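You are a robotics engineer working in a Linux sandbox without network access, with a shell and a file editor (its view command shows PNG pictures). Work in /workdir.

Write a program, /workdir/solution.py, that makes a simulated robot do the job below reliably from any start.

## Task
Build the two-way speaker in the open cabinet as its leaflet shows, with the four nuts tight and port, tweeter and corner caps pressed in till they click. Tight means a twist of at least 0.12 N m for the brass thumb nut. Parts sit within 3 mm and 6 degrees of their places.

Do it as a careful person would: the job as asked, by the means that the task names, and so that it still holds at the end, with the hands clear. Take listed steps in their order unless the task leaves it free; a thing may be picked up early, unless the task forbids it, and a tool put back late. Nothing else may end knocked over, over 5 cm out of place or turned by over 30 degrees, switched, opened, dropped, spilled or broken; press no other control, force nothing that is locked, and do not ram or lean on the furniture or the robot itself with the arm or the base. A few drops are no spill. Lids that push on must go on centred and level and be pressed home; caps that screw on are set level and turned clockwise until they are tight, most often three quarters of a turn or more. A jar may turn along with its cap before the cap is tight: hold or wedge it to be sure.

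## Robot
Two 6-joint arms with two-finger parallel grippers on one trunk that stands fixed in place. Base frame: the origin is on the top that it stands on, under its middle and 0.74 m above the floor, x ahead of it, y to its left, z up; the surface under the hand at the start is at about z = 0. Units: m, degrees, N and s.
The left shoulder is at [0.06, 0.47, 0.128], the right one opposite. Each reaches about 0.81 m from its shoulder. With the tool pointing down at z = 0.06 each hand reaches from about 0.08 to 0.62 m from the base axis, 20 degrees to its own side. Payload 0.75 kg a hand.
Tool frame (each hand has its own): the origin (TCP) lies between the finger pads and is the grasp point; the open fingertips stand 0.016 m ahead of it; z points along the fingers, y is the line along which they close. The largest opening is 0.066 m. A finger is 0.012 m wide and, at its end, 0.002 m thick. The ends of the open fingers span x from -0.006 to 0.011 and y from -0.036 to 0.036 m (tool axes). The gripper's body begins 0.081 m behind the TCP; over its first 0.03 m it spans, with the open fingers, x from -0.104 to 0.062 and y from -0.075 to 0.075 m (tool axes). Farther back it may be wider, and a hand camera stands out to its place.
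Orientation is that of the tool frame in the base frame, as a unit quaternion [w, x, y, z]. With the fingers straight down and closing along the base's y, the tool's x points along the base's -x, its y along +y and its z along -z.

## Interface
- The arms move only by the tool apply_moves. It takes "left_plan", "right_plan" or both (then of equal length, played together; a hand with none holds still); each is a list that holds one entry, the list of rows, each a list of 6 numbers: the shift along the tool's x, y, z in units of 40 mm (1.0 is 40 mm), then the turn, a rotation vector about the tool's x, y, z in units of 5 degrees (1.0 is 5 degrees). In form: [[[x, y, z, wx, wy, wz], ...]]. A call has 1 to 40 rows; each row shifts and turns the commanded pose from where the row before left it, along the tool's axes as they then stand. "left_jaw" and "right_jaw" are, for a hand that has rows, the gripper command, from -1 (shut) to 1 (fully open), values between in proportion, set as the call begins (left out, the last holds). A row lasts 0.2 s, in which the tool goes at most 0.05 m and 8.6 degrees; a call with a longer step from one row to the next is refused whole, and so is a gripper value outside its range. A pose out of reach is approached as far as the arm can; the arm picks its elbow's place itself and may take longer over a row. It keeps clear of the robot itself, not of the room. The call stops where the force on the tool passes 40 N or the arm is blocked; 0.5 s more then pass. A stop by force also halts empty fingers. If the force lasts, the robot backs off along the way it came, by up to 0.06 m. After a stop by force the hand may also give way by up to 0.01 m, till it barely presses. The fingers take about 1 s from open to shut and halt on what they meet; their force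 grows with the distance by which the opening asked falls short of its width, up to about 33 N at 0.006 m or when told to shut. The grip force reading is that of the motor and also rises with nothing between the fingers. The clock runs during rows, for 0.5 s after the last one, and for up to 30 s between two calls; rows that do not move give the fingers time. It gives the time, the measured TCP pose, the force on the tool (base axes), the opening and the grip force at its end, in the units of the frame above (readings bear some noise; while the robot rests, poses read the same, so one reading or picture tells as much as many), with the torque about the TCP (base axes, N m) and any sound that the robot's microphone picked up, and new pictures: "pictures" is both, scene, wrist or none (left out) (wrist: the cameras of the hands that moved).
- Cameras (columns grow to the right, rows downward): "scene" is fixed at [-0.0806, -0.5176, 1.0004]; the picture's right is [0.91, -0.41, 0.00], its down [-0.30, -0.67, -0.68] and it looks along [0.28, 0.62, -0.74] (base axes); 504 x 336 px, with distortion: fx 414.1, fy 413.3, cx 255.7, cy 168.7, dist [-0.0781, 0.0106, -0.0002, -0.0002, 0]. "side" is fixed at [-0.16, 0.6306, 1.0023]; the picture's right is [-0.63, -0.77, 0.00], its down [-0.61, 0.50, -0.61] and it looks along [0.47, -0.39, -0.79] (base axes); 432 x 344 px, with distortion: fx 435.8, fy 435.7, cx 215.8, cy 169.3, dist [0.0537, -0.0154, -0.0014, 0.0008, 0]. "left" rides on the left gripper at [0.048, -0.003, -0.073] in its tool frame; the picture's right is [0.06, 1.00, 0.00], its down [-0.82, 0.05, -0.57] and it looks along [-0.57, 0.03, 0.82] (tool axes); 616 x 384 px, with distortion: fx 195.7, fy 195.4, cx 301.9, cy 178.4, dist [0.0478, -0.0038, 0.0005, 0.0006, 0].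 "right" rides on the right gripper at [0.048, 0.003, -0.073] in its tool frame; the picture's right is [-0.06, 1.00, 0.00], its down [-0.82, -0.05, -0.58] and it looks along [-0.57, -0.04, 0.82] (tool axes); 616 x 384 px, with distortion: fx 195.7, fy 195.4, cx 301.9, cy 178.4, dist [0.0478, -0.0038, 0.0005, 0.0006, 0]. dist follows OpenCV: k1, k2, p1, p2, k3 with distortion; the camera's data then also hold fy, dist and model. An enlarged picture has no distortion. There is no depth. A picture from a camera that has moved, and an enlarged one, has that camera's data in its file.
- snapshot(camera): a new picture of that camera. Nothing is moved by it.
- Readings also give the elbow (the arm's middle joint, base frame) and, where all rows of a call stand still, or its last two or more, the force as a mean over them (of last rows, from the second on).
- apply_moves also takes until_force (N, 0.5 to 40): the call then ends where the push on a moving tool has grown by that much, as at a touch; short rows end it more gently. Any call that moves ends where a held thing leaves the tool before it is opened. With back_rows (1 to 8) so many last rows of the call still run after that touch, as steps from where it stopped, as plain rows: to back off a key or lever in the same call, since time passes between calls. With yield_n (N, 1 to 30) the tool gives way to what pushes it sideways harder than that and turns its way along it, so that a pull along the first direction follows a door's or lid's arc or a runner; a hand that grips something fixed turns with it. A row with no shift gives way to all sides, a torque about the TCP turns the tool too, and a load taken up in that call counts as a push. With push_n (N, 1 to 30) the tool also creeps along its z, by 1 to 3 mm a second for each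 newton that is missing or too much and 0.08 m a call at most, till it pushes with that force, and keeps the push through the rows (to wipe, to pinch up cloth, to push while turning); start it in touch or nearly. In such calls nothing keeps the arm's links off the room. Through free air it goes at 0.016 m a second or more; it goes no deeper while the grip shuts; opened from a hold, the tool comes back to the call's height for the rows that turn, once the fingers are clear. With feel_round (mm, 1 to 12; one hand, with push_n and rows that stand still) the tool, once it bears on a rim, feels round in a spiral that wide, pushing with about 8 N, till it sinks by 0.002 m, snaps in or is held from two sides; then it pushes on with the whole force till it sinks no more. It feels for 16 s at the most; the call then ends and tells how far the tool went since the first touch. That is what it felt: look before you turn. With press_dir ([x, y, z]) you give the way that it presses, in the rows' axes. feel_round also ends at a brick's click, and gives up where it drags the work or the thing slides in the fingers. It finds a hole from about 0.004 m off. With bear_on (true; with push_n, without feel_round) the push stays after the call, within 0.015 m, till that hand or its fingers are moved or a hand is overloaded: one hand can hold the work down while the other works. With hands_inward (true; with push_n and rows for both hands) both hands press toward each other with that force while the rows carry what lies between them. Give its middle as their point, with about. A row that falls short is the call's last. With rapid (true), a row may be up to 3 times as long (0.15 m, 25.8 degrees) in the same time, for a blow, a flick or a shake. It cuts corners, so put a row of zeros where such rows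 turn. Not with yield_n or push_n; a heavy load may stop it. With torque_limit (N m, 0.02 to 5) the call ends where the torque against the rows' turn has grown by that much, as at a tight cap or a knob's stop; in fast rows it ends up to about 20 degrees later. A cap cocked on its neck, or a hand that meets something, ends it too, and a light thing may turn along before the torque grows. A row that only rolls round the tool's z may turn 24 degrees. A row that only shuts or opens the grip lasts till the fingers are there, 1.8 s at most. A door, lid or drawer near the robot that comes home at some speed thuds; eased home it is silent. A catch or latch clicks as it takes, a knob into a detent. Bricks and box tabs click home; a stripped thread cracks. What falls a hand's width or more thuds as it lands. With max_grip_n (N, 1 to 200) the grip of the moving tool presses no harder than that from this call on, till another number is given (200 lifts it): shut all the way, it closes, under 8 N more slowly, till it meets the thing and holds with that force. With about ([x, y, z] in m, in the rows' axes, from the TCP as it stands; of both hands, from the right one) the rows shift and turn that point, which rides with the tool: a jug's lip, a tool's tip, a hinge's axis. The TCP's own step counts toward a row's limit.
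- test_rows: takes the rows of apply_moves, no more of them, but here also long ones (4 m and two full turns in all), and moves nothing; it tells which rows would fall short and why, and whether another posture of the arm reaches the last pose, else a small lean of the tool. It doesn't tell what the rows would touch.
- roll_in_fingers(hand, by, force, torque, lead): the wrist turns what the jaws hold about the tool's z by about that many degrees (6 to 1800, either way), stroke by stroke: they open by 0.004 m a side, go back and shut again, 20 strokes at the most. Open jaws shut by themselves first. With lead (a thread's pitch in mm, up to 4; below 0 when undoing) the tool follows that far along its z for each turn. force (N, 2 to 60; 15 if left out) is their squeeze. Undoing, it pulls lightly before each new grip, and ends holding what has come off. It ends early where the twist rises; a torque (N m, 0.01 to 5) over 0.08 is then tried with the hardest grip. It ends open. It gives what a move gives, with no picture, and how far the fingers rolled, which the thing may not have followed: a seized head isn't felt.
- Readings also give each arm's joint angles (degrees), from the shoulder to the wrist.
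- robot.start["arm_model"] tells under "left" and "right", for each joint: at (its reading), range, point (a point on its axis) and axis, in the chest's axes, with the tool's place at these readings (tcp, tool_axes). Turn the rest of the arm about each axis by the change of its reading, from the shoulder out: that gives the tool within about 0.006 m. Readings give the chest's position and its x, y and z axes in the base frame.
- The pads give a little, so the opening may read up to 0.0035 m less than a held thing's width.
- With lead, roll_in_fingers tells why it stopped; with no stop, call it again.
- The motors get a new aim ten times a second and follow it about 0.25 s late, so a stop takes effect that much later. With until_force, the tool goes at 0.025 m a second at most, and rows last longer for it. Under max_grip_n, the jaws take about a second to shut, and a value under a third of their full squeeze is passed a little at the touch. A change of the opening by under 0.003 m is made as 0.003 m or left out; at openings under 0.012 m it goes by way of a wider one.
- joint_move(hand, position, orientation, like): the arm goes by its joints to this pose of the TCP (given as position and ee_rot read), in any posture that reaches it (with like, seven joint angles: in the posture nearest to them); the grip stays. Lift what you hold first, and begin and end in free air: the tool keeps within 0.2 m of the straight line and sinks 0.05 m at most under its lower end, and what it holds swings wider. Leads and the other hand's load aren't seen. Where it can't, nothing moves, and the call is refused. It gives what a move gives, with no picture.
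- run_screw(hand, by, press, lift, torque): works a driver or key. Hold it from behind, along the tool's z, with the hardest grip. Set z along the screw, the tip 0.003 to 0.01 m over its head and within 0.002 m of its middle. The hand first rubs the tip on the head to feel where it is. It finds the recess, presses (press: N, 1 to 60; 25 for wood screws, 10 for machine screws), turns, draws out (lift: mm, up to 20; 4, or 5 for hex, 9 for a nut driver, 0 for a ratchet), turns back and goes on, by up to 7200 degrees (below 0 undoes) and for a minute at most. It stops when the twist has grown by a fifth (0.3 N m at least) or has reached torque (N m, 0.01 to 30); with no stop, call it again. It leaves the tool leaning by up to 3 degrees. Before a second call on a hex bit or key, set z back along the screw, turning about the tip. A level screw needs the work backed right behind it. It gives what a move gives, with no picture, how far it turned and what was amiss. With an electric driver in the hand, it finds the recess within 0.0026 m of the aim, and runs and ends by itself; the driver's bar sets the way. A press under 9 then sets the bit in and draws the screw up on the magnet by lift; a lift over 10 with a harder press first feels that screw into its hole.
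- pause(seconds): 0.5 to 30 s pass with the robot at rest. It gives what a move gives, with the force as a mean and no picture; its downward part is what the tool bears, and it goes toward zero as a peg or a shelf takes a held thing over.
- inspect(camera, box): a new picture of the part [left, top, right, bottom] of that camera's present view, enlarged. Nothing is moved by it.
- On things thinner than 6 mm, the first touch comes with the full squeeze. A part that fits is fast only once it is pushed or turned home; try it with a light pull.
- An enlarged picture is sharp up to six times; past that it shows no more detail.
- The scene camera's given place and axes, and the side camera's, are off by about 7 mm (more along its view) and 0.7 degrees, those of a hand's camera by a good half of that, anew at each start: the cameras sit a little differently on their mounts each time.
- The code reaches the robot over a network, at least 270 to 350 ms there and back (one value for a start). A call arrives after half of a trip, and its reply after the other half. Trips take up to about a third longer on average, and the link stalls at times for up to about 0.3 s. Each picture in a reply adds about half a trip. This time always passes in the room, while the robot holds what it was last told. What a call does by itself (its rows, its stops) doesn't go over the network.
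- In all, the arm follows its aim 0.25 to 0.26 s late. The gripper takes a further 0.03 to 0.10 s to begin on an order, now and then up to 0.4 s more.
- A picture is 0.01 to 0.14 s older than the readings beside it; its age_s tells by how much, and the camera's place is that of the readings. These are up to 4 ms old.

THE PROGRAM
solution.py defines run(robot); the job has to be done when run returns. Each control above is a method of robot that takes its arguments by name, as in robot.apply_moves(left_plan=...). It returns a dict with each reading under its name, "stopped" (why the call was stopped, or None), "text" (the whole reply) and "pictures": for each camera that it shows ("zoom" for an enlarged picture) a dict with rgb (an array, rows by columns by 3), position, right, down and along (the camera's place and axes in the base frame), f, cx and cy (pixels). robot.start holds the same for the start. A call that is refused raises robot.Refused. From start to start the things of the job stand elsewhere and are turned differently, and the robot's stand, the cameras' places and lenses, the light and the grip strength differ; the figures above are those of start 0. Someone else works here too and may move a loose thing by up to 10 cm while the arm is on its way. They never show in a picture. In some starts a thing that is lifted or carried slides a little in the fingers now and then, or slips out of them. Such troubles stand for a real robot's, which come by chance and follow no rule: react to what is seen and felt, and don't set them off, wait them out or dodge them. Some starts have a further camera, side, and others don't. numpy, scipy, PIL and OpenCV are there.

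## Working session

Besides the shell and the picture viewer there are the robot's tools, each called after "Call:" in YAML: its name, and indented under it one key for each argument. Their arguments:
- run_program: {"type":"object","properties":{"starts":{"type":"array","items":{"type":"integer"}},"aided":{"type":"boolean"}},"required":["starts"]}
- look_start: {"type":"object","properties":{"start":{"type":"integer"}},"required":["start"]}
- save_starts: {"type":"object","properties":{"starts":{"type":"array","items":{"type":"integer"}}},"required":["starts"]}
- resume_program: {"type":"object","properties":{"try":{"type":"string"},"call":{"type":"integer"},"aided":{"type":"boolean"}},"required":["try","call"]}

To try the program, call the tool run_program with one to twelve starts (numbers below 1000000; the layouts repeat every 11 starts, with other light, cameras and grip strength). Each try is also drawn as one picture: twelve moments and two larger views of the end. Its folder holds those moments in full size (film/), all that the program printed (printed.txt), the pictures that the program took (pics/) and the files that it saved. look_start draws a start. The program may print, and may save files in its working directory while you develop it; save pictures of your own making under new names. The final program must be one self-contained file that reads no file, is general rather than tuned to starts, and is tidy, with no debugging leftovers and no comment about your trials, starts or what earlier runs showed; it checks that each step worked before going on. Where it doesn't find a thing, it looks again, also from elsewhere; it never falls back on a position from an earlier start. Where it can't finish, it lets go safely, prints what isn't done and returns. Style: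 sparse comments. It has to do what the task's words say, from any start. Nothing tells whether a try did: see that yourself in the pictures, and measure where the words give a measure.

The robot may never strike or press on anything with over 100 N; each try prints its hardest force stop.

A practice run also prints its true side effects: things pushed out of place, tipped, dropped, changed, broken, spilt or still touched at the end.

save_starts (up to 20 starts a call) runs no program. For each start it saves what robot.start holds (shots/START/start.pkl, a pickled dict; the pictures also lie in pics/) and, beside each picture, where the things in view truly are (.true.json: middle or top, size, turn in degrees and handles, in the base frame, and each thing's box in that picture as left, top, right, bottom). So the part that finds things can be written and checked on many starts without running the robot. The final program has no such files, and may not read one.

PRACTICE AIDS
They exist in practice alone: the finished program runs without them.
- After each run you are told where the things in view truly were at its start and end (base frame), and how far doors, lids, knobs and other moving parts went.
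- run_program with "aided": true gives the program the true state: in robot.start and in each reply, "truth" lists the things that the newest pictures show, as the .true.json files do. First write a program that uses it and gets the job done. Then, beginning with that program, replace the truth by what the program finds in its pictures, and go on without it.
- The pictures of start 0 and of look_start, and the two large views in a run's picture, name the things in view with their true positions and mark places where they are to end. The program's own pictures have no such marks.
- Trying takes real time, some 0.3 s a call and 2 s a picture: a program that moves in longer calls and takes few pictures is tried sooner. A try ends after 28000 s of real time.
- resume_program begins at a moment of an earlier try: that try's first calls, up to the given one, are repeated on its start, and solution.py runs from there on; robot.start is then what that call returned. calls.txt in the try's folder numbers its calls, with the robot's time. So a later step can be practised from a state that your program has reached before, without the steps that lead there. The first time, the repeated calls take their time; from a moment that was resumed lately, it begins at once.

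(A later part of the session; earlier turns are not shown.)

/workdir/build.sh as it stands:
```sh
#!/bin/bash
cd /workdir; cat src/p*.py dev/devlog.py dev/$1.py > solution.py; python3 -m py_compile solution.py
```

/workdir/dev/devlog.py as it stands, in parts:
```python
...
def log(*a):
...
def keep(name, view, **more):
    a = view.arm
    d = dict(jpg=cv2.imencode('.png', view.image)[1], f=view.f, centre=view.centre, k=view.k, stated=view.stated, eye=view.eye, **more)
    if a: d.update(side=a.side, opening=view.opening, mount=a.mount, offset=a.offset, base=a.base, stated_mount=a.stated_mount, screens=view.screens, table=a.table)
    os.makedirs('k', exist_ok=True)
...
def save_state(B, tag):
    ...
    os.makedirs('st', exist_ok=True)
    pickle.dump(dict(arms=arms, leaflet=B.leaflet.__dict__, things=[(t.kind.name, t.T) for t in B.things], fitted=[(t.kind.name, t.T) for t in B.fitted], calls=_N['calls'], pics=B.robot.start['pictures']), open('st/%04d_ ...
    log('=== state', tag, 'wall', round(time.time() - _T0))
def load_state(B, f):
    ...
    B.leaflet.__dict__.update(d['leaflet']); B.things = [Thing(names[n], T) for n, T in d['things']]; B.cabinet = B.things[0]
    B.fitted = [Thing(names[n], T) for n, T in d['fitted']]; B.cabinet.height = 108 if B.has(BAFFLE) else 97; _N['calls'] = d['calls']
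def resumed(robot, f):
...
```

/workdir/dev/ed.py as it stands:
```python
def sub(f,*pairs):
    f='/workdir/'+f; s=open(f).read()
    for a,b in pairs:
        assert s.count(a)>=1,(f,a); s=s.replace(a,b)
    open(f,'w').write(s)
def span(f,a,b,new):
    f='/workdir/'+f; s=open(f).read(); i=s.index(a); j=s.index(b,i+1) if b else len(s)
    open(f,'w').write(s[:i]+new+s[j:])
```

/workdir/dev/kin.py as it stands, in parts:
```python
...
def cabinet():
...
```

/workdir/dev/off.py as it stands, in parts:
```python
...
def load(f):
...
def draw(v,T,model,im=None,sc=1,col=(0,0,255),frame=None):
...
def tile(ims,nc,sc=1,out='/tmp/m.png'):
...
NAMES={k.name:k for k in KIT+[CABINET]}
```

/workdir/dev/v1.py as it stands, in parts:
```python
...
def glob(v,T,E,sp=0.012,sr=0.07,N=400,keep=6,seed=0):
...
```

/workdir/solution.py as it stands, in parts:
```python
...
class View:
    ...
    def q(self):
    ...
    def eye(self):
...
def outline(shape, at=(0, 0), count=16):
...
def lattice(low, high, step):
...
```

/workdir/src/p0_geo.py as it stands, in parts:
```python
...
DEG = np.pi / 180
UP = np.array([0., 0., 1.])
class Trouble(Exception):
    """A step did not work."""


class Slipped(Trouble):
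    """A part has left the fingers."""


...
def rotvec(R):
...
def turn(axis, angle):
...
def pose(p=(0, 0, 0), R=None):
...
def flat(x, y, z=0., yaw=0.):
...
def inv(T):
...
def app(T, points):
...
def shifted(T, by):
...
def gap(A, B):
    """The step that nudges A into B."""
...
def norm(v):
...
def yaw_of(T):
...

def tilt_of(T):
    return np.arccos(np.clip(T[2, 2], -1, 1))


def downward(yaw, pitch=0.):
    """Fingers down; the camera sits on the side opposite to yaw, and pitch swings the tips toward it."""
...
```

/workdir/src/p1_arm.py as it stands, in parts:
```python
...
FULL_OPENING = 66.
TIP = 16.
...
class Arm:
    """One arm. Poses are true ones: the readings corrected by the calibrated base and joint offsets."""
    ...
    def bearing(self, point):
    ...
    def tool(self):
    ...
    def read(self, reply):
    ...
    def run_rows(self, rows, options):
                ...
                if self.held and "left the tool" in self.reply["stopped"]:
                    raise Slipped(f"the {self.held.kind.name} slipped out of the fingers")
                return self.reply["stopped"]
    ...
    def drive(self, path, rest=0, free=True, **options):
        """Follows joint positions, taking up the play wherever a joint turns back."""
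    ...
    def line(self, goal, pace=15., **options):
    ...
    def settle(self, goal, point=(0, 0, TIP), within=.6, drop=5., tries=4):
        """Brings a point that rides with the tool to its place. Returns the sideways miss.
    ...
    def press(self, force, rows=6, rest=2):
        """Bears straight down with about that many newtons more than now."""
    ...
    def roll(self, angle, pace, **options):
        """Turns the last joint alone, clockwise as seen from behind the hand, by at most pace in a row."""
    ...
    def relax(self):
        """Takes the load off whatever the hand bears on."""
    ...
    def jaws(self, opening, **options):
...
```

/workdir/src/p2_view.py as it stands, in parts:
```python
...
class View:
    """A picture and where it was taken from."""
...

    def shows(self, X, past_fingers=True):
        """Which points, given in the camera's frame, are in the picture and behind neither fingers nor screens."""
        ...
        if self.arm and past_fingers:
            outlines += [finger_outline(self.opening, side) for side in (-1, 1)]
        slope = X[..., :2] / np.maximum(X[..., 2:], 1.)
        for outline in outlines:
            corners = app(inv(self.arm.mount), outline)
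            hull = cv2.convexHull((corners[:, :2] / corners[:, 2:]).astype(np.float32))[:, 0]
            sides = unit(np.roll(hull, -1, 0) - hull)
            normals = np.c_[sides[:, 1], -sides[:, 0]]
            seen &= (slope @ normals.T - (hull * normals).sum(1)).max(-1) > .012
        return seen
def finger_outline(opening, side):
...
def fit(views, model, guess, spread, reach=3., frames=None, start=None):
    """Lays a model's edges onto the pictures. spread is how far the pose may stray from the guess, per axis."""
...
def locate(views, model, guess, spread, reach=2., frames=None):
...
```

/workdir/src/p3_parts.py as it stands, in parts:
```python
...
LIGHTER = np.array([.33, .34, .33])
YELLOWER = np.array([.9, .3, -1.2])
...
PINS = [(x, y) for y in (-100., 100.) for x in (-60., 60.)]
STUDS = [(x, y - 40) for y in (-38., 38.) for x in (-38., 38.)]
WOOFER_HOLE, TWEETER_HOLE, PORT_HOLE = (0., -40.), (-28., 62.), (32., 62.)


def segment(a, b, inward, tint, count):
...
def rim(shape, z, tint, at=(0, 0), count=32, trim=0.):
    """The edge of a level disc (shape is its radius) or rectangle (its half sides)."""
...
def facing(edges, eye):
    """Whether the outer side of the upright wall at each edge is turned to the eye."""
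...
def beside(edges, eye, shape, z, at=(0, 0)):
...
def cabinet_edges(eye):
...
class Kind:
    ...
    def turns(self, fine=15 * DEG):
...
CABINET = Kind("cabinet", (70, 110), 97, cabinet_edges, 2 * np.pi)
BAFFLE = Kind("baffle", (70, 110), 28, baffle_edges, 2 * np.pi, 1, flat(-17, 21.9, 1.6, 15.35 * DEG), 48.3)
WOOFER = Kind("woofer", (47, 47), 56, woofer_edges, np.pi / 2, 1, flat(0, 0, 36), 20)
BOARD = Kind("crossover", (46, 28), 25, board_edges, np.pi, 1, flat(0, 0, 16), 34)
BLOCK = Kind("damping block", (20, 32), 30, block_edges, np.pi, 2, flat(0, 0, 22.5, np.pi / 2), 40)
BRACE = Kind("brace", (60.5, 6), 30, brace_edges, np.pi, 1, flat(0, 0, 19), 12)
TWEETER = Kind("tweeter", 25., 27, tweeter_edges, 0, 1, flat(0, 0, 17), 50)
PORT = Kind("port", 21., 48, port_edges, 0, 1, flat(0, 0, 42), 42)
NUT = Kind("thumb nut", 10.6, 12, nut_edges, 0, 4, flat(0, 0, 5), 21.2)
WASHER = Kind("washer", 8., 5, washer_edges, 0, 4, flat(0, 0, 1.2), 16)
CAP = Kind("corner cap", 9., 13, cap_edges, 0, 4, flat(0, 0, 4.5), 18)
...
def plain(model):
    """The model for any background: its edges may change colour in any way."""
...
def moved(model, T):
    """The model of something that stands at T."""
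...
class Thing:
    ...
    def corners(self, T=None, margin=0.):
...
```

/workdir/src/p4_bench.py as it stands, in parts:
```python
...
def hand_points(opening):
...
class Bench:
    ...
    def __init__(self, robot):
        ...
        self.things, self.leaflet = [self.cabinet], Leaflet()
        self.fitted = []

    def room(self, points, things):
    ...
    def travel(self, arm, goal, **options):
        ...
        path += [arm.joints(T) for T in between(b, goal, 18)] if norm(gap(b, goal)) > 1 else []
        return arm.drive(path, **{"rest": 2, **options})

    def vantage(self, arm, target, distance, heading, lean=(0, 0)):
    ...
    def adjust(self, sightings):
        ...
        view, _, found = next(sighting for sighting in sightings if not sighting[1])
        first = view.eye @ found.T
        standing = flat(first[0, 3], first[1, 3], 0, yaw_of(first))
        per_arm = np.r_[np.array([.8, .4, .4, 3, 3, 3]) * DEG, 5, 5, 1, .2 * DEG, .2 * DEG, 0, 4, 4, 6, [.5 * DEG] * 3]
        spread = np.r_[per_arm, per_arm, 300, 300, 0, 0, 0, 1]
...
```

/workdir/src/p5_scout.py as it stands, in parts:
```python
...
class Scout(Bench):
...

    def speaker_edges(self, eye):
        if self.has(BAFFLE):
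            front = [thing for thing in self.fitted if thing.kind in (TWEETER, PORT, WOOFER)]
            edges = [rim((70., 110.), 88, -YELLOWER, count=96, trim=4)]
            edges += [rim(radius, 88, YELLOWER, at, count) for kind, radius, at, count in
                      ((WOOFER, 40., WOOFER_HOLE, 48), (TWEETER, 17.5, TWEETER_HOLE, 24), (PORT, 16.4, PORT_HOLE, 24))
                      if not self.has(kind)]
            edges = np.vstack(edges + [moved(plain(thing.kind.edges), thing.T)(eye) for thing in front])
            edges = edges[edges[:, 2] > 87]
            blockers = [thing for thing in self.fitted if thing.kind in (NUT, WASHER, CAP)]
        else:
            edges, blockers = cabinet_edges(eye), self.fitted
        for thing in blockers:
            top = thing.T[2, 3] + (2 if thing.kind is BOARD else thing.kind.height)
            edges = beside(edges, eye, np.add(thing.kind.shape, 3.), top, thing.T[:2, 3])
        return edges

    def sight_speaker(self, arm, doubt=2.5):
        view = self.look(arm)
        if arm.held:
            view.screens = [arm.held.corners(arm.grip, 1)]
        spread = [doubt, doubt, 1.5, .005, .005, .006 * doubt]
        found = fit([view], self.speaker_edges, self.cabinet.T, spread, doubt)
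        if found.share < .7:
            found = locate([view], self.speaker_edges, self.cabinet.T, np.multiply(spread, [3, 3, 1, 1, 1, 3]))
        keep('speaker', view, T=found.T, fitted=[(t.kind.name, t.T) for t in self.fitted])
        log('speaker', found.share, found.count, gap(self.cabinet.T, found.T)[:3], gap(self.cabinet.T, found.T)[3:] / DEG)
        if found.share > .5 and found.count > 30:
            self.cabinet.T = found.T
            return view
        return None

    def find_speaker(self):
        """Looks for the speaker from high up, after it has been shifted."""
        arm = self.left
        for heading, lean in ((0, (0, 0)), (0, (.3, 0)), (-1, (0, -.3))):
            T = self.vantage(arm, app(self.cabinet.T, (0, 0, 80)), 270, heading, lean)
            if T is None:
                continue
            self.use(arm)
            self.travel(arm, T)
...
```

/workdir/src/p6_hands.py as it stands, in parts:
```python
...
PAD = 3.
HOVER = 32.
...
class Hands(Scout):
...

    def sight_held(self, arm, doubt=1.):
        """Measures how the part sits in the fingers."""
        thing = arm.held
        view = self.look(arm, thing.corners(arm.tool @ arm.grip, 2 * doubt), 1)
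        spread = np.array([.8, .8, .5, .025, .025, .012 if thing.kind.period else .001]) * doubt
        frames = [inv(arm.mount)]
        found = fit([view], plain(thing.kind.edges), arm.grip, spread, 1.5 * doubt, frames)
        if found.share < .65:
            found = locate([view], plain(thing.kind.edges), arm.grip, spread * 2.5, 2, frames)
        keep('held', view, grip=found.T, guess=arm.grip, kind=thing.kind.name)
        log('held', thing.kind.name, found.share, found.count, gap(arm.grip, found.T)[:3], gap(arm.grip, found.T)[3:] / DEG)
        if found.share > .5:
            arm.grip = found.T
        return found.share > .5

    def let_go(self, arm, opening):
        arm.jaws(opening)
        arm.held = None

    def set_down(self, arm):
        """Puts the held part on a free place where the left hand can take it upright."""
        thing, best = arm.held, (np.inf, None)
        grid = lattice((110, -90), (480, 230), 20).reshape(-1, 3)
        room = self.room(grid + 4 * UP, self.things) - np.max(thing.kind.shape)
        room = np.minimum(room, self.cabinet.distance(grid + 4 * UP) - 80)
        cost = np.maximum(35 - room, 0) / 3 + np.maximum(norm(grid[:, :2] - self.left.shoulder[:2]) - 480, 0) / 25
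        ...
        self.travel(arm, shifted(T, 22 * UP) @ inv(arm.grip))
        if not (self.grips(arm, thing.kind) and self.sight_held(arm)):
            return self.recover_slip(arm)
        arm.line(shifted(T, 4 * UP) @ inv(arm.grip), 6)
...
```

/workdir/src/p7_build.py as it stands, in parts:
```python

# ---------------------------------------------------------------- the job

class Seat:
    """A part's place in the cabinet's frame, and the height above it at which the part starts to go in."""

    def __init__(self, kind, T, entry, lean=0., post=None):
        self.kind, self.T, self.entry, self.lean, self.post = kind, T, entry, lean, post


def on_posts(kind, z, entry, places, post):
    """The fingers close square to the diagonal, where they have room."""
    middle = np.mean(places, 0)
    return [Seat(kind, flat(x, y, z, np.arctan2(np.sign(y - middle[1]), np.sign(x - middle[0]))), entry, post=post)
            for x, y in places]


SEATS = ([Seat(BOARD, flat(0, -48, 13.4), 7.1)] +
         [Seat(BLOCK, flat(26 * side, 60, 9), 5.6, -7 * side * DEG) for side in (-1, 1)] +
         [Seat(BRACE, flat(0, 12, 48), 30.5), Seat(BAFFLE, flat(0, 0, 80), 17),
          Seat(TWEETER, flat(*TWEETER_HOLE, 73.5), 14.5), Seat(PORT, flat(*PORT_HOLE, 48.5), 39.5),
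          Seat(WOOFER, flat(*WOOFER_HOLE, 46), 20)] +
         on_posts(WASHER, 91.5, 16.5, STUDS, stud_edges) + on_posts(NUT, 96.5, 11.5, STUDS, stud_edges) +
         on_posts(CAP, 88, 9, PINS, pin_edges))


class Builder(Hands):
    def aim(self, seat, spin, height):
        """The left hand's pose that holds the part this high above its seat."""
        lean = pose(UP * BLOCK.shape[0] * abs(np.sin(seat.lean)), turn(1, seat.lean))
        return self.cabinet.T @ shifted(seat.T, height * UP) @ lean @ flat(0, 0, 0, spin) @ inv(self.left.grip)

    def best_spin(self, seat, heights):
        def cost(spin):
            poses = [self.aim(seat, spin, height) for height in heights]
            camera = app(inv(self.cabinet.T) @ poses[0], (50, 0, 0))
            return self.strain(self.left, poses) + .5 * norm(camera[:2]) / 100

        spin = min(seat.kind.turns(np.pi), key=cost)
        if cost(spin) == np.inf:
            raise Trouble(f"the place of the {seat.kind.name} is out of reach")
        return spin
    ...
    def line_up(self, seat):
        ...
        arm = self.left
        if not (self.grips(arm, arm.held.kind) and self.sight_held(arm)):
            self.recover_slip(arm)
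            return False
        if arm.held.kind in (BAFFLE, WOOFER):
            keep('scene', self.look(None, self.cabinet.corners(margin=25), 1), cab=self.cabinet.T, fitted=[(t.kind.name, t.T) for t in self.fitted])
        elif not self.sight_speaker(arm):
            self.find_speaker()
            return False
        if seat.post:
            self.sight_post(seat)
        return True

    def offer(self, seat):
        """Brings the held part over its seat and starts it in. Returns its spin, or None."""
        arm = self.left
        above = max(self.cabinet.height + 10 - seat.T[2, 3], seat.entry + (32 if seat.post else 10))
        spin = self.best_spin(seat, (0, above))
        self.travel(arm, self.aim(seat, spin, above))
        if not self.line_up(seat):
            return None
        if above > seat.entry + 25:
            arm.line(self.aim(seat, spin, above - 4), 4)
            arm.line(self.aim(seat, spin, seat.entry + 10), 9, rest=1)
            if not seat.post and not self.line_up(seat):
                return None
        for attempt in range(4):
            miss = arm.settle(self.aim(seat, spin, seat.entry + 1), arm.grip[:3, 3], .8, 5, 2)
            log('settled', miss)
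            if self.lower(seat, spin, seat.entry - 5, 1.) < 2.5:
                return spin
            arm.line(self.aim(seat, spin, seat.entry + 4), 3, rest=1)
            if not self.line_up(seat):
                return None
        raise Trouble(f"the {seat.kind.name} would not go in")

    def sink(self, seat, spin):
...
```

```bash
cd /workdir
cat > /tmp/t.py <<'E'
exec(open('/workdir/dev/off.py').read())
ims=[]; bias=None
B=Builder(FakeRobot)
def model(eye):
    foot=rim((70.,110.),0,-LIGHTER,count=80,trim=4)
    return np.vstack([B.speaker_edges(eye),foot[facing(foot,eye)]])
for f in sorted(glob.glob('/workdir/runs/017_start0/k/*scene*')):
    v=load(f); cab=v.d['cab']; B.fitted=[Thing(NAMES[n],T) for n,T in v.d['fitted']]
    t=time.time()
    if bias is None:
        r=locate([v],model,cab,[12,12,6,.012,.012,.02],4); r=fit([v],model,r.T,[10,10,10,.02,.02,.02],3); bias=r.T@inv(cab)
    else: r=locate([v],model,bias@cab,[4,4,.05,2e-4,2e-4,.03],3)
    print(f[-15:],round(r.share,2),r.count,gap(bias@cab,r.T)[:3],gap(bias@cab,r.T)[5]/DEG,round(time.time()-t,2))
    ims.append(draw(v,r.T,model))
print(bias)
tile(ims[:6],3,.9)
E
python3 /tmp/t.py
```

```text
/0301_scene.pkl 0.91 262 [ 0.  0. -0.] 2.584954088310187e-23 0.12
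/0333_scene.pkl 0.7 217 [ 0.46 -0.17 -0.  ] 0.06627124507502723 0.09
/0346_scene.pkl 0.72 226 [ 0.54 -0.28 -0.01] 0.0791533350558435 0.09
/0350_scene.pkl 0.74 231 [ 0.57 -0.31 -0.01] 0.07194410594752729 0.09
/0362_scene.pkl 0.58 255 [0.1  0.06 0.01] -0.11508414407643731 0.09
/0386_scene.pkl 0.74 312 [-1.01  0.1   0.01] -0.188499799881872 0.1
/0418_scene.pkl 0.67 274 [ 0.1   0.29 -0.  ] -0.31846848485703455 0.1
/0446_scene.pkl 0.77 301 [0.36 0.28 0.  ] -0.17461290914233513 0.1
/0481_scene.pkl 0.61 229 [ 0.07  0.29 -0.  ] 0.09855871750375175 0.09
[[ 1.    0.01  0.01  1.68]
 [-0.01  1.   -0.01 28.52]
 [-0.01  0.01  1.   -1.34]
 [ 0.    0.    0.    1.  ]]
```

View /tmp/m.png

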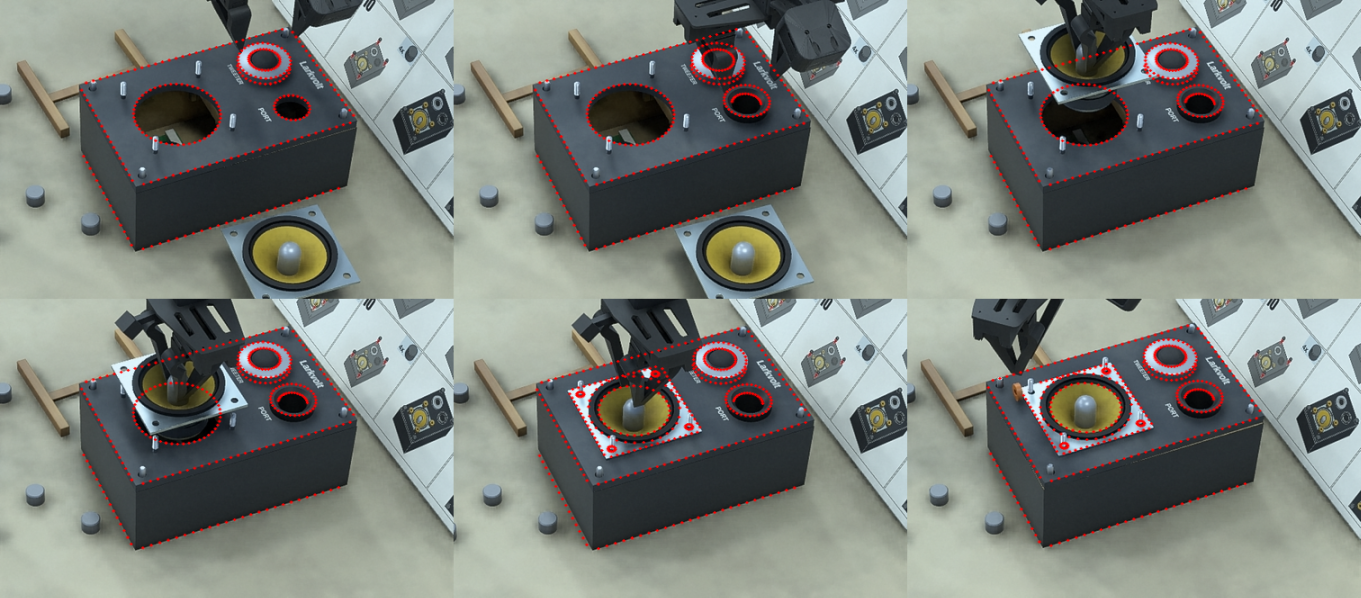

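```bash
cd /workdir && python3 - <<'E'
import json,glob
for k in range(11):
    T={}
    for f in glob.glob(f'shots/{k}/pics/*.true.json'):
        d=json.load(open(f))
        for t in (d if isinstance(d,list) else d.get('things',d)):
            if any(w in t['name'] for w in('baffle','cabinet')): T[t['name']]=(t['centre'],t['yaw'],t['size'] if 'rest' in t['name'] else t['tilt'])
    print(k,T)
E
python3 - <<'E'
import cv2,numpy as np,glob
ims=[cv2.resize(cv2.imread(sorted(glob.glob(f'/workdir/shots/{k}/pics/*scene.png'))[0])[40:290,130:430],None,fx=1.15,fy=1.15) for k in range(11)]
ims.append(ims[0]*0)
cv2.imwrite('/tmp/m.png',np.vstack([np.hstack(ims[i:i+4]) for i in(0,4,8)]))
E
```

```text
0 {'open speaker cabinet': ([0.378, 0.306, 0.049], -92.0, 0), 'speaker baffle': ([0.395, 0.513, 0.022], -92.0, 6)}
1 {'open speaker cabinet': ([0.24, 0.206, 0.049], 93.0, 0), 'speaker baffle': ([0.245, 0.438, 0.026], 176.0, 6)}
2 {'open speaker cabinet': ([0.35, 0.198, 0.049], -90.0, 0), 'speaker baffle': ([0.325, 0.366, 0.026], -96.0, 0)}
3 {'open speaker cabinet': ([0.406, 0.183, 0.049], -90.0, 0), 'speaker baffle': ([0.405, 0.351, 0.026], -89.0, 0)}
4 {'open speaker cabinet': ([0.36, 0.19, 0.049], -90.0, 0), 'speaker baffle': ([0.358, 0.349, 0.026], -89.0, 0)}
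5 {'open speaker cabinet': ([0.367, 0.201, 0.049], -95.0, 0), 'speaker baffle': ([0.264, 0.445, 0.026], -168.0, 1)}
6 {'open speaker cabinet': ([0.36, 0.19, 0.049], -90.0, 0), 'speaker baffle': ([0.268, 0.355, 0.026], -89.0, 0)}
7 {'open speaker cabinet': ([0.335, 0.198, 0.049], -89.0, 0), 'speaker baffle': ([0.336, 0.366, 0.026], -94.0, 0)}
8 {'open speaker cabinet': ([0.318, 0.188, 0.049], 92.0, 0), 'speaker baffle': ([0.361, 0.401, 0.025], -6.0, 6)}
9 {'open speaker cabinet': ([0.363, 0.187, 0.049], -91.0, 0), 'speaker baffle': ([0.392, 0.36, 0.024], -86.0, 5)}
10 {'open speaker cabinet': ([0.378, 0.242, 0.049], -93.0, 0), 'speaker baffle': ([0.369, 0.422, 0.026], -91.0, 0)}
```

View /tmp/m.png

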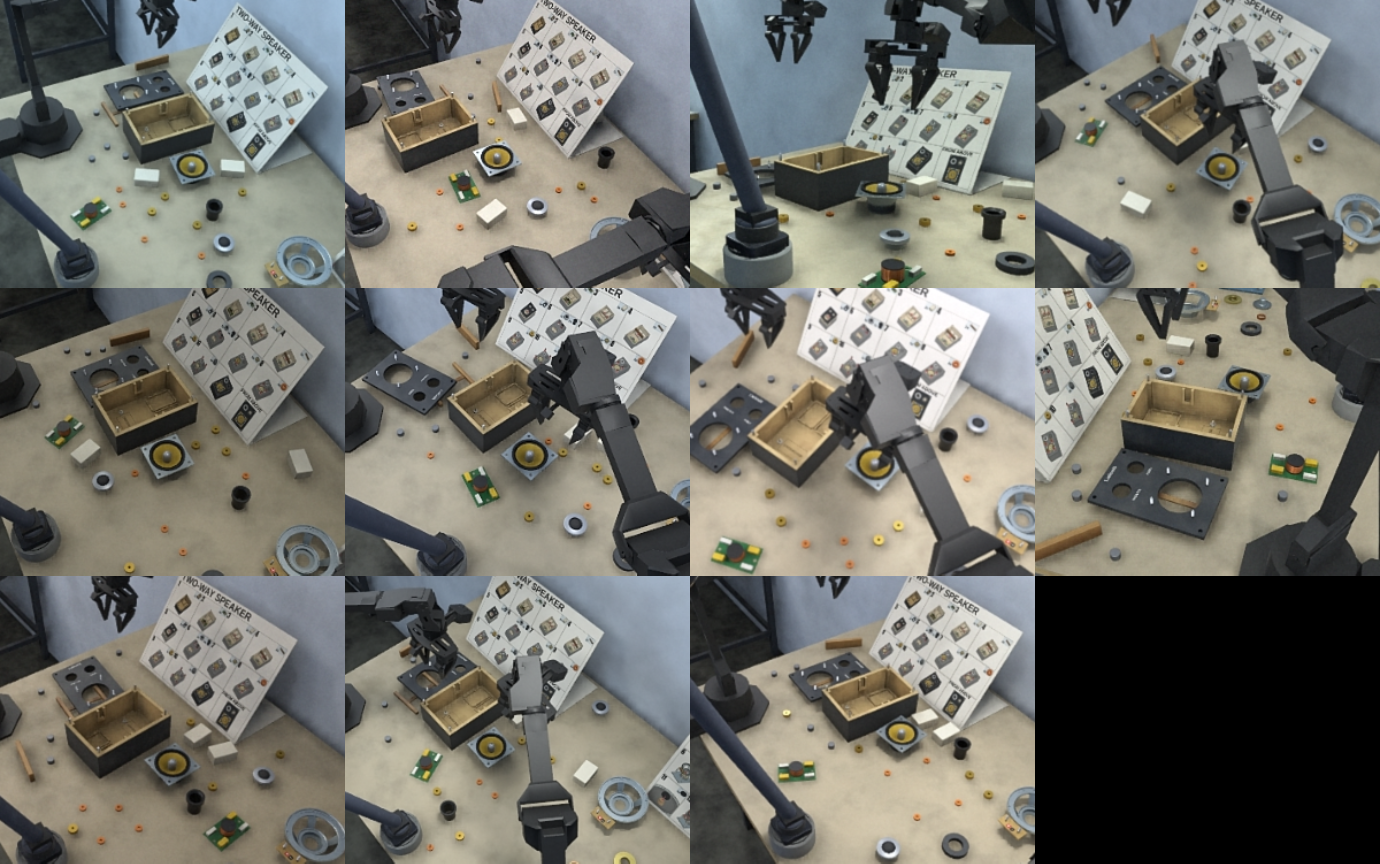

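```bash
cd /workdir && python3 - <<'E'
exec(open('dev/ed.py').read())
sub('src/p0_geo.py',('''    """A step did not work."""


class Slipped(Trouble):
    """A part has left the fingers."""
''','''    """The job can't go on."""


class Setback(Trouble):
    """A step did not work, and can be tried again."""
'''))
sub('src/p1_arm.py',('raise Slipped(','raise Setback('))
sub('src/p3_parts.py',('''WOOFER_HOLE, TWEETER_HOLE, PORT_HOLE = (0., -40.), (-28., 62.), (32., 62.)
''','''WOOFER_HOLE, TWEETER_HOLE, PORT_HOLE = (0., -40.), (-28., 62.), (32., 62.)
FRONT = 88.8
'''),('''def tilt_of''','''def tilt_of''') if 0 else ('FRONT = 88.8','FRONT = 88.8'))
sub('src/p0_geo.py',('''def downward(''','''def levelled(T):
    return flat(T[0, 3], T[1, 3], 0, yaw_of(T))


def downward('''))
sub('src/p4_bench.py',('''        return arm.drive(path, **{"rest": 2, **options})
''','''        if arm.drive(path, **{"rest": 2, **options}):
            raise Setback(f"the {arm.side} arm was stopped on its way")
'''),('''        first = view.eye @ found.T
        standing = flat(first[0, 3], first[1, 3], 0, yaw_of(first))
''','''        standing = levelled(view.eye @ found.T)
'''),('''        self.fitted = []
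''','''        self.fitted, self.scene_error = [], None
'''))
span('src/p5_scout.py','    def speaker_edges(',None,'''    def speaker_edges(self, eye):
        if self.has(BAFFLE):
            front = [thing for thing in self.fitted if thing.kind in (TWEETER, PORT, WOOFER)]
            edges = [rim((70., 110.), FRONT, -YELLOWER, count=96, trim=4)]
            edges += [rim(radius, FRONT, YELLOWER, at, count) for kind, radius, at, count in
                      ((WOOFER, 40., WOOFER_HOLE, 48), (TWEETER, 17.5, TWEETER_HOLE, 24), (PORT, 16.4, PORT_HOLE, 24))
                      if not self.has(kind)]
            edges = np.vstack(edges + [moved(plain(thing.kind.edges), thing.T)(eye) for thing in front])
            edges = edges[edges[:, 2] > FRONT - 1]
            blockers = [thing for thing in self.fitted if thing.kind in (NUT, WASHER, CAP)]
        else:
            edges, blockers = cabinet_edges(eye), self.fitted
        for thing in blockers:
            top = thing.T[2, 3] + (2 if thing.kind is BOARD else thing.kind.height)
            edges = beside(edges, eye, np.add(thing.kind.shape, 3.), top, thing.T[:2, 3])
        foot = rim((70., 110.), 0, -LIGHTER, count=80, trim=4)
        return np.vstack([edges, foot[facing(foot, eye) & (norm(eye[:2]) > 250)]])

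    def comb(self, view, guess, stray, free=.003):
        """Searches a picture for the speaker, up to stray mm from the guess."""
        step = min(stray, 17)
        spread = [step, step, 200 * free, free, free, .008 * step]
        shifts = lattice([-stray + step] * 2, [stray] * 2, 2 * step).reshape(-1, 3)
        return max((locate([view], self.speaker_edges, shifted(guess, shift), spread, 3) for shift in shifts),
                   key=lambda found: found.count)

    def sight_speaker(self, arm, stray=0):
        """Says whether the hand's camera finds the speaker where it was thought to be."""
        view, guess = self.look(arm), levelled(self.cabinet.T)
        if arm.held:
            view.screens = [arm.held.corners(arm.grip, 1)]
        found = fit([view], self.speaker_edges, guess, [2.5, 2.5, .8, .004, .004, .015], 2.5)
        if found.share < .7:
            found = self.comb(view, guess, stray or 7)
        keep('speaker', view, T=found.T, fitted=[(t.kind.name, t.T) for t in self.fitted])
        log('speaker', found.share, found.count, gap(guess, found.T)[:3], gap(guess, found.T)[3:] / DEG)
        if found.share > (.6 if stray else .5) and found.count > (40 if stray else 24):
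            self.cabinet.T = found.T
            return True
        return False

    # The fixed camera is too far off to tell where the speaker is, but it tells well how far it has moved.

    def watch(self, stray, free=2e-4):
        guess = levelled(self.cabinet.T) if self.scene_error is None else self.scene_error @ levelled(self.cabinet.T)
        view = self.look(None, self.cabinet.corners(guess, stray + 12), 1)
        found = self.comb(view, guess, stray, free)
        keep('speaker', view, T=found.T, fitted=[(t.kind.name, t.T) for t in self.fitted])
        log('watch', stray, found.share, found.count, gap(guess, found.T)[:3], gap(guess, found.T)[3:] / DEG)
        return found.T if found.share > .42 else None

    def mark_speaker(self):
        seen = self.watch(51, .015) if self.scene_error is None else self.watch(3)
        if seen is not None:
            self.scene_error = seen @ inv(levelled(self.cabinet.T))

    def follow_speaker(self):
        """Says whether the fixed camera finds the speaker."""
        for stray in (5, 119) if self.scene_error is not None else ():
            seen = self.watch(stray)
            if seen is not None:
                self.cabinet.T = levelled(inv(self.scene_error) @ seen)
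                return True
        return False

    def find_speaker(self):
        """Looks for the speaker from high up, with the hand whose view is free."""
        self.follow_speaker()
        arm = self.right if self.left.held and self.left.held.kind in (BAFFLE, WOOFER) else self.left
        for turned, lean in ((0, (0, 0)), (0, (.3, .3)), (-1, (-.3, 0))):
            top = app(self.cabinet.T, (0, 0, 80))
            T = self.vantage(arm, top, 270, arm.bearing(top) + turned, lean)
            if T is None:
                continue
            self.use(arm)
            self.travel(arm, T)
            if self.sight_speaker(arm, 119):
                return self.use(self.left)
        raise Trouble("the cabinet was lost from sight")
''')
span('src/p6_hands.py','    def sight_held(','    def let_go','''    def sight_held(self, arm, doubt=1.):
        """Measures how the part sits in the fingers. It may have slid, or swung about the line between them."""
        thing, frames = arm.held, [inv(arm.mount)]
        model = plain(thing.kind.edges)
        view = self.look(arm, thing.corners(arm.tool @ arm.grip, 2 * doubt), 1)
        spread = np.array([.8, .8, .5, .025, .025, .012 if thing.kind.period else .001]) * doubt
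        found = fit([view], model, arm.grip, spread, 1.5 * doubt, frames)
        if found.share < .7:
            swings = [pose((PAD, 0, TIP - 2), turn(1, angle * DEG)) @ pose((-PAD, 0, 2 - TIP))
                      for angle in (0, -10, 10, -22, 22, -36, 36)]
            others = [locate([view], model, swing @ arm.grip, np.maximum(spread, [3, 3, 3, .05, .05, 0]), 2, frames)
                      for swing in swings]
            other = max(others, key=lambda entry: entry.share)
            found = other if other.share > found.share + .1 else found
        keep('held', view, grip=found.T, guess=arm.grip, kind=thing.kind.name)
        log('held', thing.kind.name, found.share, found.count, gap(arm.grip, found.T)[:3], gap(arm.grip, found.T)[3:] / DEG)
        if found.share > .5:
            arm.grip = found.T
        return found.share > .5

    def check_held(self, arm):
        if not (self.grips(arm, arm.held.kind) and self.sight_held(arm)):
            raise Setback(f"the {arm.held.kind.name} is not where it was in the fingers")

''')
span('src/p6_hands.py','''        if not (self.grips(arm, thing.kind) and self.sight_held(arm)):
            return self.recover_slip(arm)''',None,'''        self.sight_held(arm)
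        if arm.opening < 3:
            raise Setback(f"the {thing.kind.name} is gone from the fingers")
        arm.line(shifted(T, 4 * UP) @ inv(arm.grip), 6)
        arm.line(shifted(T, -.7 * UP) @ inv(arm.grip), 1.5)
        rest = arm.tool @ arm.grip
        log('set down', thing.kind.name, rest[:3, 3])
        self.let_go(arm, open_width(thing.kind))
        self.things.append(Thing(thing.kind, levelled(rest)))
        arm.line(backed(arm.tool, HOVER), 10)

    def recover(self):
        """Empties the hands after a setback, and looks for what has fallen."""
        for arm in (self.left, self.right):
            thing = arm.held
            arm.jaws(0 if thing else arm.opening)
            if thing and arm.opening > 3:
                self.set_down(arm)
            elif thing:
                arm.held = None
                self.search(thing.kind, arm.tool[:3, 3])

    def fetch(self, kind):
        """Gets a part of this kind into the left hand."""
        for attempt in range(10):
            if not self.loose(kind):
                self.search(kind)
            thing = min(self.loose(kind), key=lambda thing: norm(thing.T[:2, 3] - self.left.shoulder[:2]))
            grasp = self.plan_grasp(thing)
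            if self.take(thing, grasp):
                if grasp.arm is self.left and not (grasp.pitch or grasp.skew):
                    return
                self.set_down(grasp.arm)
        raise Trouble(f"the {kind.name} could not be picked up")
''')
open('src/p7_build.py','w').write('''

# ---------------------------------------------------------------- the job

class Seat:
    """A part's place in the cabinet's frame.

    The part starts to go in when it is entry above that place, and sinks by itself till it is rest above it."""

    def __init__(self, kind, T, entry, rest=0., lean=0., post=None):
        self.kind, self.T, self.entry, self.rest, self.lean, self.post = kind, T, entry, rest, lean, post


def on_posts(kind, z, entry, rest, places, post):
    """Seats that are turned so that the fingers close square to the diagonal, where they have room."""
    middle = np.mean(places, 0)
    return [Seat(kind, flat(x, y, z, np.arctan2(np.sign(y - middle[1]), np.sign(x - middle[0]))), entry, rest, post=post)
            for x, y in places]


SEATS = ([Seat(BOARD, flat(0, -48, 13.4), 7.1)] +
         [Seat(BLOCK, flat(26 * side, 60, 9), 5.6, lean=-7 * side * DEG) for side in (-1, 1)] +
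         [Seat(BRACE, flat(0, 12, 48), 30.5), Seat(BAFFLE, flat(0, 0, 80.4), 16.6),
          Seat(TWEETER, flat(*TWEETER_HOLE, 74.5), 14.3, 1.3), Seat(PORT, flat(*PORT_HOLE, 49.3), 39.5, 1.3),
          Seat(WOOFER, flat(*WOOFER_HOLE, 47.2), 18.8)] +
         on_posts(WASHER, 92.4, 15.6, 0, STUDS, stud_edges) + on_posts(NUT, 97.4, 10.6, 4.3, STUDS, stud_edges) +
         on_posts(CAP, 89.6, 7.4, 1.3, PINS, pin_edges))
PROBES = [(0, 0, 0), (0, 0, 0), (1.4, 0, 0), (-1.4, 0, 0), (0, 1.4, 0), (0, -1.4, 0)]
STROKE = 150 * DEG
TIGHT = .22


class Builder(Hands):
    def aim(self, seat, spin, height):
        """The left hand's pose that holds the part this high above its seat."""
        lean = pose(UP * BLOCK.shape[0] * abs(np.sin(seat.lean)), turn(1, seat.lean))
        return self.cabinet.T @ shifted(seat.T, height * UP) @ lean @ flat(0, 0, 0, spin) @ inv(self.left.grip)

    def best_spin(self, seat, heights):
        def cost(spin):
            poses = [self.aim(seat, spin, height) for height in heights]
            camera = app(inv(self.cabinet.T) @ poses[0], (50, 0, 0))
            return self.strain(self.left, poses) + .5 * norm(camera[:2]) / 100

        spin = min(seat.kind.turns(np.pi), key=cost)
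        if cost(spin) == np.inf:
            raise Setback(f"the place of the {seat.kind.name} is out of reach")
        return spin

    def sight_post(self, seat):
        """Takes the aim from the stud or pin itself."""
        arm, foot = self.left, self.cabinet.T @ flat(*seat.T[:2, 3])
        view = self.look(arm, app(foot, [(x, y, z) for x, y in outline(8.) for z in (90, 108)]))
        view.screens = [arm.held.corners(arm.grip)]
        found = locate([view], seat.post, foot, [1.2, 1.2, .05, 2e-4, 2e-4, 1e-3], 1)
        keep('post', view, T=found.T, post=seat.post.__name__)
        log('post', found.share, found.count, gap(foot, found.T)[:3])
        if found.share > .7 and found.count > 20:
            self.cabinet.T = shifted(self.cabinet.T, found.T[:3, 3] - foot[:3, 3])

    def line_up(self, seat):
        """Looks at the part in the hand and at the speaker. Says whether the hand is still over the seat."""
        arm, before = self.left, self.cabinet.T
        self.check_held(arm)
        if tilt_of(arm.grip @ pose(R=downward(0))) > 9 * DEG:
            raise Setback(f"the {seat.kind.name} hangs askew in the fingers")
        if seat.kind in (BAFFLE, WOOFER):
            if not self.follow_speaker() and self.scene_error is not None:
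                self.scene_error = None
                self.find_speaker()
                return False
        elif not self.sight_speaker(arm):
            self.find_speaker()
            return False
        if seat.post:
            self.sight_post(seat)
        return norm(app(self.cabinet.T, seat.T[:3, 3]) - app(before, seat.T[:3, 3])) < 8

    def hover(self, seat):
        """Brings the held part over its seat. Returns the spin at which it is to go in."""
        arm = self.left
        above = max(self.cabinet.height + 10 - seat.T[2, 3], seat.entry + (18 if seat.post else 10))
        for attempt in range(4):
            spin = self.best_spin(seat, (0, above))
            self.travel(arm, self.aim(seat, spin, above) @ pose((-10 if seat.post else 0, 0, 0)))
            if self.line_up(seat):
                break
        else:
            raise Setback(f"the {seat.kind.name} could not be lined up with its place")
        if above > seat.entry + 25:
            arm.line(self.aim(seat, spin, above - 4), 4)
            arm.line(self.aim(seat, spin, seat.entry + 10), 9, rest=1)
            self.check_held(arm)
            if seat.kind is not WOOFER:
                self.sight_speaker(arm)
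        elif seat.post:
            arm.line(self.aim(seat, spin, seat.entry + 10), 6)
        return spin

    def lower(self, seat, spin, height, pace):
        """Lowers the part, which may touch. Returns how far above that height it stays."""
        arm, goal = self.left, self.aim(seat, spin, height)
        arm.line(goal, pace, rest=1, free=False)
        miss = (inv(self.cabinet.T) @ arm.tool @ arm.grip - inv(self.cabinet.T) @ goal @ arm.grip)[:3, 3]
        log('lower', height, miss, arm.reply['left_ft_force'], arm.opening)
        return miss[2]

    def start_in(self, seat, spin):
        """A part that misses its way in is either held up or tipped in the fingers."""
        arm, grip = self.left, self.left.grip
        arm.settle(self.aim(seat, spin, seat.entry + 1), grip[:3, 3], .8, 5, 2)
        if self.lower(seat, spin, seat.entry - 6, 1.) > 3.2 or not self.sight_held(arm):
            return False
        return tilt_of(inv(grip) @ arm.grip) < 4 * DEG and gap(grip, arm.grip)[2] < 2

    def sink(self, seat, spin, height):
        """Says whether the part goes down as far as it should by itself."""
        lag, end = 0, seat.rest - 2
        while height > end and lag < 4.5:
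            height = max(height - 12, end)
            lag = self.lower(seat, spin, height, 2.5)
        return height + lag < seat.rest + 2.3

    def insert(self, seat):
        arm = self.left
        for probe in PROBES:
            spin = self.hover(seat)
            self.cabinet.T = self.cabinet.T @ pose(probe)
            if self.start_in(seat, spin) and self.sink(seat, spin, seat.entry - 6):
                return spin
            log('not in')
            arm.relax()
            arm.line(shifted(arm.tool, UP * (seat.T[2, 3] + seat.entry + 8 - (arm.tool @ arm.grip)[2, 3])), 4)
            self.cabinet.T = self.cabinet.T @ inv(pose(probe))
        raise Setback(f"the {seat.kind.name} would not go in")

    def press_home(self):
        """Presses harder and harder till there is a click."""
        arm = self.left

        def clicked():
            return "snap" in arm.sounds or "click" in arm.sounds

        for step in range(8):
            if clicked() or arm.press(5, 3, 1):
                break
            log('press', app(inv(self.cabinet.T), (arm.tool @ arm.grip)[:3, 3]), arm.reply['left_ft_force'], arm.opening)
        return clicked()

    def tighten(self):
        """Turns a snug nut on in small steps. Far past tight, the fingers would slide off it."""
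        arm, twists = self.left, []
        for step in range(12):
            arm.roll(5 * DEG, 6 * DEG)
            twists.append(arm.reply["left_moment"][2])
            if step and (np.mean(twists[-2:]) > TIGHT or sum(twist > .16 for twist in twists) > 5):
                log('tight', twists)
                return True
        log('not tight', twists)
        return False

    def screw_on(self, seat):
        """Runs the nut down stroke by stroke. Says whether it is tight."""
        arm = self.left
        arm.held, snug = None, False
        for stroke in range(16):
            if snug and self.tighten():
                return True
            stopped = arm.roll(max(arm.q[5] + STROKE, DEG), 20 * DEG, torque_limit=.09)
            snug = bool(stopped) or arm.reply["left_moment"][2] > .14
            arm.jaws(NUT.width + 9)
            arm.roll(arm.q[5] - STROKE, 23 * DEG)
            goal = self.cabinet.T @ seat.T @ pose((0, 0, 5.5 + TIP))
            miss = app(inv(goal), arm.tool[:3, 3])
            log('stroke', stroke, snug, miss)
            if norm(miss[:2]) > 2.2 or abs(miss[2]) > 2.7:
                arm.line(pose(goal[:3, 3], downward(yaw_of(arm.tool @ pose(R=downward(0))))), 1.5, rest=1)
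            arm.jaws(0)
            if not self.grips(arm, NUT):
                break
        return False

    def inspect_seat(self, seat, spin):
        """Where the part has come to lie, seen from its place; None if it isn't near it."""
        arm = self.left
        if not self.sight_speaker(arm):
            self.find_speaker()
            self.travel(arm, self.aim(seat, spin, HOVER))
            self.sight_speaker(arm)
        guess = self.cabinet.T @ seat.T @ flat(0, 0, 0, spin)
        view = self.look(arm, Thing(seat.kind, guess).corners(margin=5), 1)
        spread = [1.5, 1.5, 2, .03, .03, .02 if seat.kind.period else .001]
        found = locate([view], plain(seat.kind.edges), guess, spread)
        keep('seat', view, T=found.T, kind=seat.kind.name, cab=self.cabinet.T)
        log('seat', seat.kind.name, found.share, found.count, gap(guess, found.T)[:3], gap(guess, found.T)[3:] / DEG)
        return inv(guess) @ found.T if found.share > .45 else None

    def mount(self, seat):
        arm, thing = self.left, self.left.held
        arm.sounds = ""
        spin = self.insert(seat)
        for attempt in range(3):
            fast = self.screw_on(seat) if seat.kind is NUT else not seat.rest or self.press_home()
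            if seat.kind is not NUT:
                arm.relax()
            self.let_go(arm, min(max(arm.opening, seat.kind.width - 2) + 9, FULL_OPENING))
            arm.line(shifted(arm.tool, UP * HOVER), 8, rest=1)
            self.fitted.append(Thing(seat.kind, seat.T))
            self.cabinet.height = 110 if self.has(BAFFLE) else CABINET.height
            off = self.inspect_seat(seat, spin)
            if fast and off is not None and norm(off[:3, 3]) < 3 and norm(rotvec(off[:3, :3])) < 5 * DEG:
                return
            self.fitted.pop()
            log('NOT SEATED', fast)
            if off is None or norm(off[:2, 3]) > 3:
                break
            arm.settle(self.aim(seat, spin, off[2, 3]), drop=12, tries=2)
            arm.jaws(0)
            arm.held = thing
            if not (self.grips(arm, seat.kind) and self.sink(seat, spin, max(off[2, 3], seat.rest))):
                break
        raise Setback(f"the {seat.kind.name} did not come to sit in its place")

    def install(self, seat):
        for attempt in range(6):
            try:
                if attempt:
                    self.recover()
                if seat.kind in (BAFFLE, WOOFER):
                    self.mark_speaker()
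                self.fetch(seat.kind)
                return self.mount(seat)
            except Setback as setback:
                log('SETBACK', setback)
                trouble = setback
        raise Trouble(str(trouble))

    def prepare(self):
        self.find_cabinet()
        self.calibrate()
        self.mark_speaker()
        self.survey()

    def withdraw(self):
        """Puts down whatever is held and takes the hands away."""
        for arm in (self.left, self.right):
            if arm.held and arm.opening > 3:
                self.set_down(arm)
            arm.held = None
            self.park(arm)
''')
sub('dev/devlog.py',("fitted=[(t.kind.name, t.T) for t in B.fitted], calls","fitted=[(t.kind.name, t.T) for t in B.fitted], scene_error=B.scene_error, calls"),
("B.cabinet.height = 108 if","B.scene_error = d.get('scene_error'); B.cabinet.height = 110 if"))
E
cat > dev/full.py <<'E'
def main(robot):
    import glob
    if robot.start.get('time', 0) > 1: B = resumed(robot, open('/workdir/dev/resume.txt').read().strip())
    else:
        B = Builder(robot); B.prepare(); save_state(B, 'survey')
    try:
        for seat in SEATS[len(B.fitted):]:
            B.install(seat); save_state(B, seat.kind.name.split()[-1])
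        print('DONE')
    except Trouble as t:
        log('TROUBLE', t); print('TROUBLE', len(B.fitted), t)
    B.withdraw()
E
./build.sh full && python3 -m pyflakes solution.py 2>/dev/null | head; python3 -c "
exec(open('/workdir/dev/off.py').read())
print(lattice([-51+17]*2,[51]*2,34).reshape(-1,3)[:,0], lattice([0]*2,[5]*2,10).reshape(-1,3), lattice([-119+17]*2,[119]*2,34).shape)
g=inv(Grasp(None,.3).tool(CAP,np.eye(4))); print(tilt_of(g@pose(R=downward(0))), yaw_of(pose(R=downward(.7))@pose(R=downward(0))))
g=inv(Grasp(None,0).tool(BAFFLE,np.eye(4))); print(tilt_of(g@pose(R=downward(0))))
"
```

```text
[-34. -34. -34.   0.   0.   0.  34.  34.  34.] [[0. 0. 0.]] (7, 7, 3)
0.0 0.7
0.0
```

```bash
cd /workdir && python3 - <<'E'
exec(open('dev/ed.py').read())
sub('src/p2_view.py',('''            outlines += [finger_outline(self.opening, side) for side in (-1, 1)]
        slope = X[..., :2] / np.maximum(X[..., 2:], 1.)
        for outline in outlines:
            corners = app(inv(self.arm.mount), outline)
''','''            outlines += [app(inv(self.arm.mount), finger_outline(self.opening, side)) for side in (-1, 1)]
        slope = X[..., :2] / np.maximum(X[..., 2:], 1.)
        for corners in outlines:
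'''),('''.max(-1) > .012''','''.max(-1) > 2.3 / self.f[0] + 1 / corners[:, 2].mean()''') if 0 else ('''.max(-1) > .012''','''.max(-1) > (.012 if self.arm else .002)'''),
('''    def shows(self, X''','''    def hide(self, points):
        """Notes that something with these corners stands in the way."""
        self.screens.append(app(inv(self.eye), points))

    def shows(self, X'''))
sub('src/p5_scout.py',('''            view.screens = [arm.held.corners(arm.grip, 1)]
''','''            view.hide(arm.held.corners(view.tool @ arm.grip, 1))
'''),('''        guess = levelled(self.cabinet.T) if self.scene_error is None else self.scene_error @ levelled(self.cabinet.T)
        view = self.look(None, self.cabinet.corners(guess, stray + 12), 1)
''','''        arm, error = self.left, np.eye(4) if self.scene_error is None else self.scene_error
        guess = error @ levelled(self.cabinet.T)
        view = self.look(None, self.cabinet.corners(guess, stray + 12), 1)
        view.hide(app(error @ arm.tool, hand_points(arm.opening)))
        if arm.held:
            view.hide(arm.held.corners(error @ arm.tool @ arm.grip))
'''),('return found.T if found.share > .42 else None','return found.T if found.share > .5 and found.count > 40 else None'))
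sub('src/p7_build.py',('view.screens = [arm.held.corners(arm.grip)]','view.hide(arm.held.corners(view.tool @ arm.grip))'),
('''                if seat.kind in (BAFFLE, WOOFER):
                    self.mark_speaker()
''','''                    self.find_speaker()
                if seat.kind in (BAFFLE, WOOFER):
                    self.mark_speaker()
'''))
sub('dev/devlog.py',("stated=view.stated, eye=view.eye, **more)","stated=view.stated, eye=view.eye, screens=view.screens, **more)"),(" screens=view.screens, table"," table"))
E
./build.sh full && python3 - <<'E'
exec(open('/workdir/dev/off.py').read())
# dry test of the watch on start pictures
import json
for k in range(11):
    st=pickle.load(open(f'/workdir/shots/{k}/start.pkl','rb'))
    v=View(st['pictures']['scene']); d=json.load(open(sorted(glob.glob(f'/workdir/shots/{k}/pics/*scene*.true.json'))[0])); d=d if isinstance(d,list) else d.get('things',d)
    c=[t for t in d if 'cabinet' in t['name']][0]; G=flat(c['centre'][0]*1000,c['centre'][1]*1000,0,c['yaw']*DEG)
    B=Builder(FakeRobot); t=time.time(); f=B.comb(v,G,51,.015); print(k,round(f.share,2),f.count,gap(G,f.T)[:3],round(time.time()-t,1))
E
```

```text
0 0.68 176 [-27.4   -3.93  -0.74] 0.9
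1 0.86 203 [9.71 7.88 3.3 ] 0.8
2 0.57 115 [ 6.81 -2.64 -3.82] 1.0
3 0.61 164 [-1.26 -1.88  2.09] 0.9
4 0.75 203 [ 1.55 15.5  10.  ] 0.9
5 0.68 184 [-15.56  -1.16   5.21] 0.9
6 0.69 191 [ 8.31 17.25 -0.87] 0.9
7 0.83 198 [13.41 -3.27  7.47] 0.8
8 0.85 208 [-2.96  2.64  0.9 ] 0.8
9 0.76 206 [12.04 12.49  1.41] 0.9
10 0.76 196 [-9.5  10.82  1.58] 0.9
```

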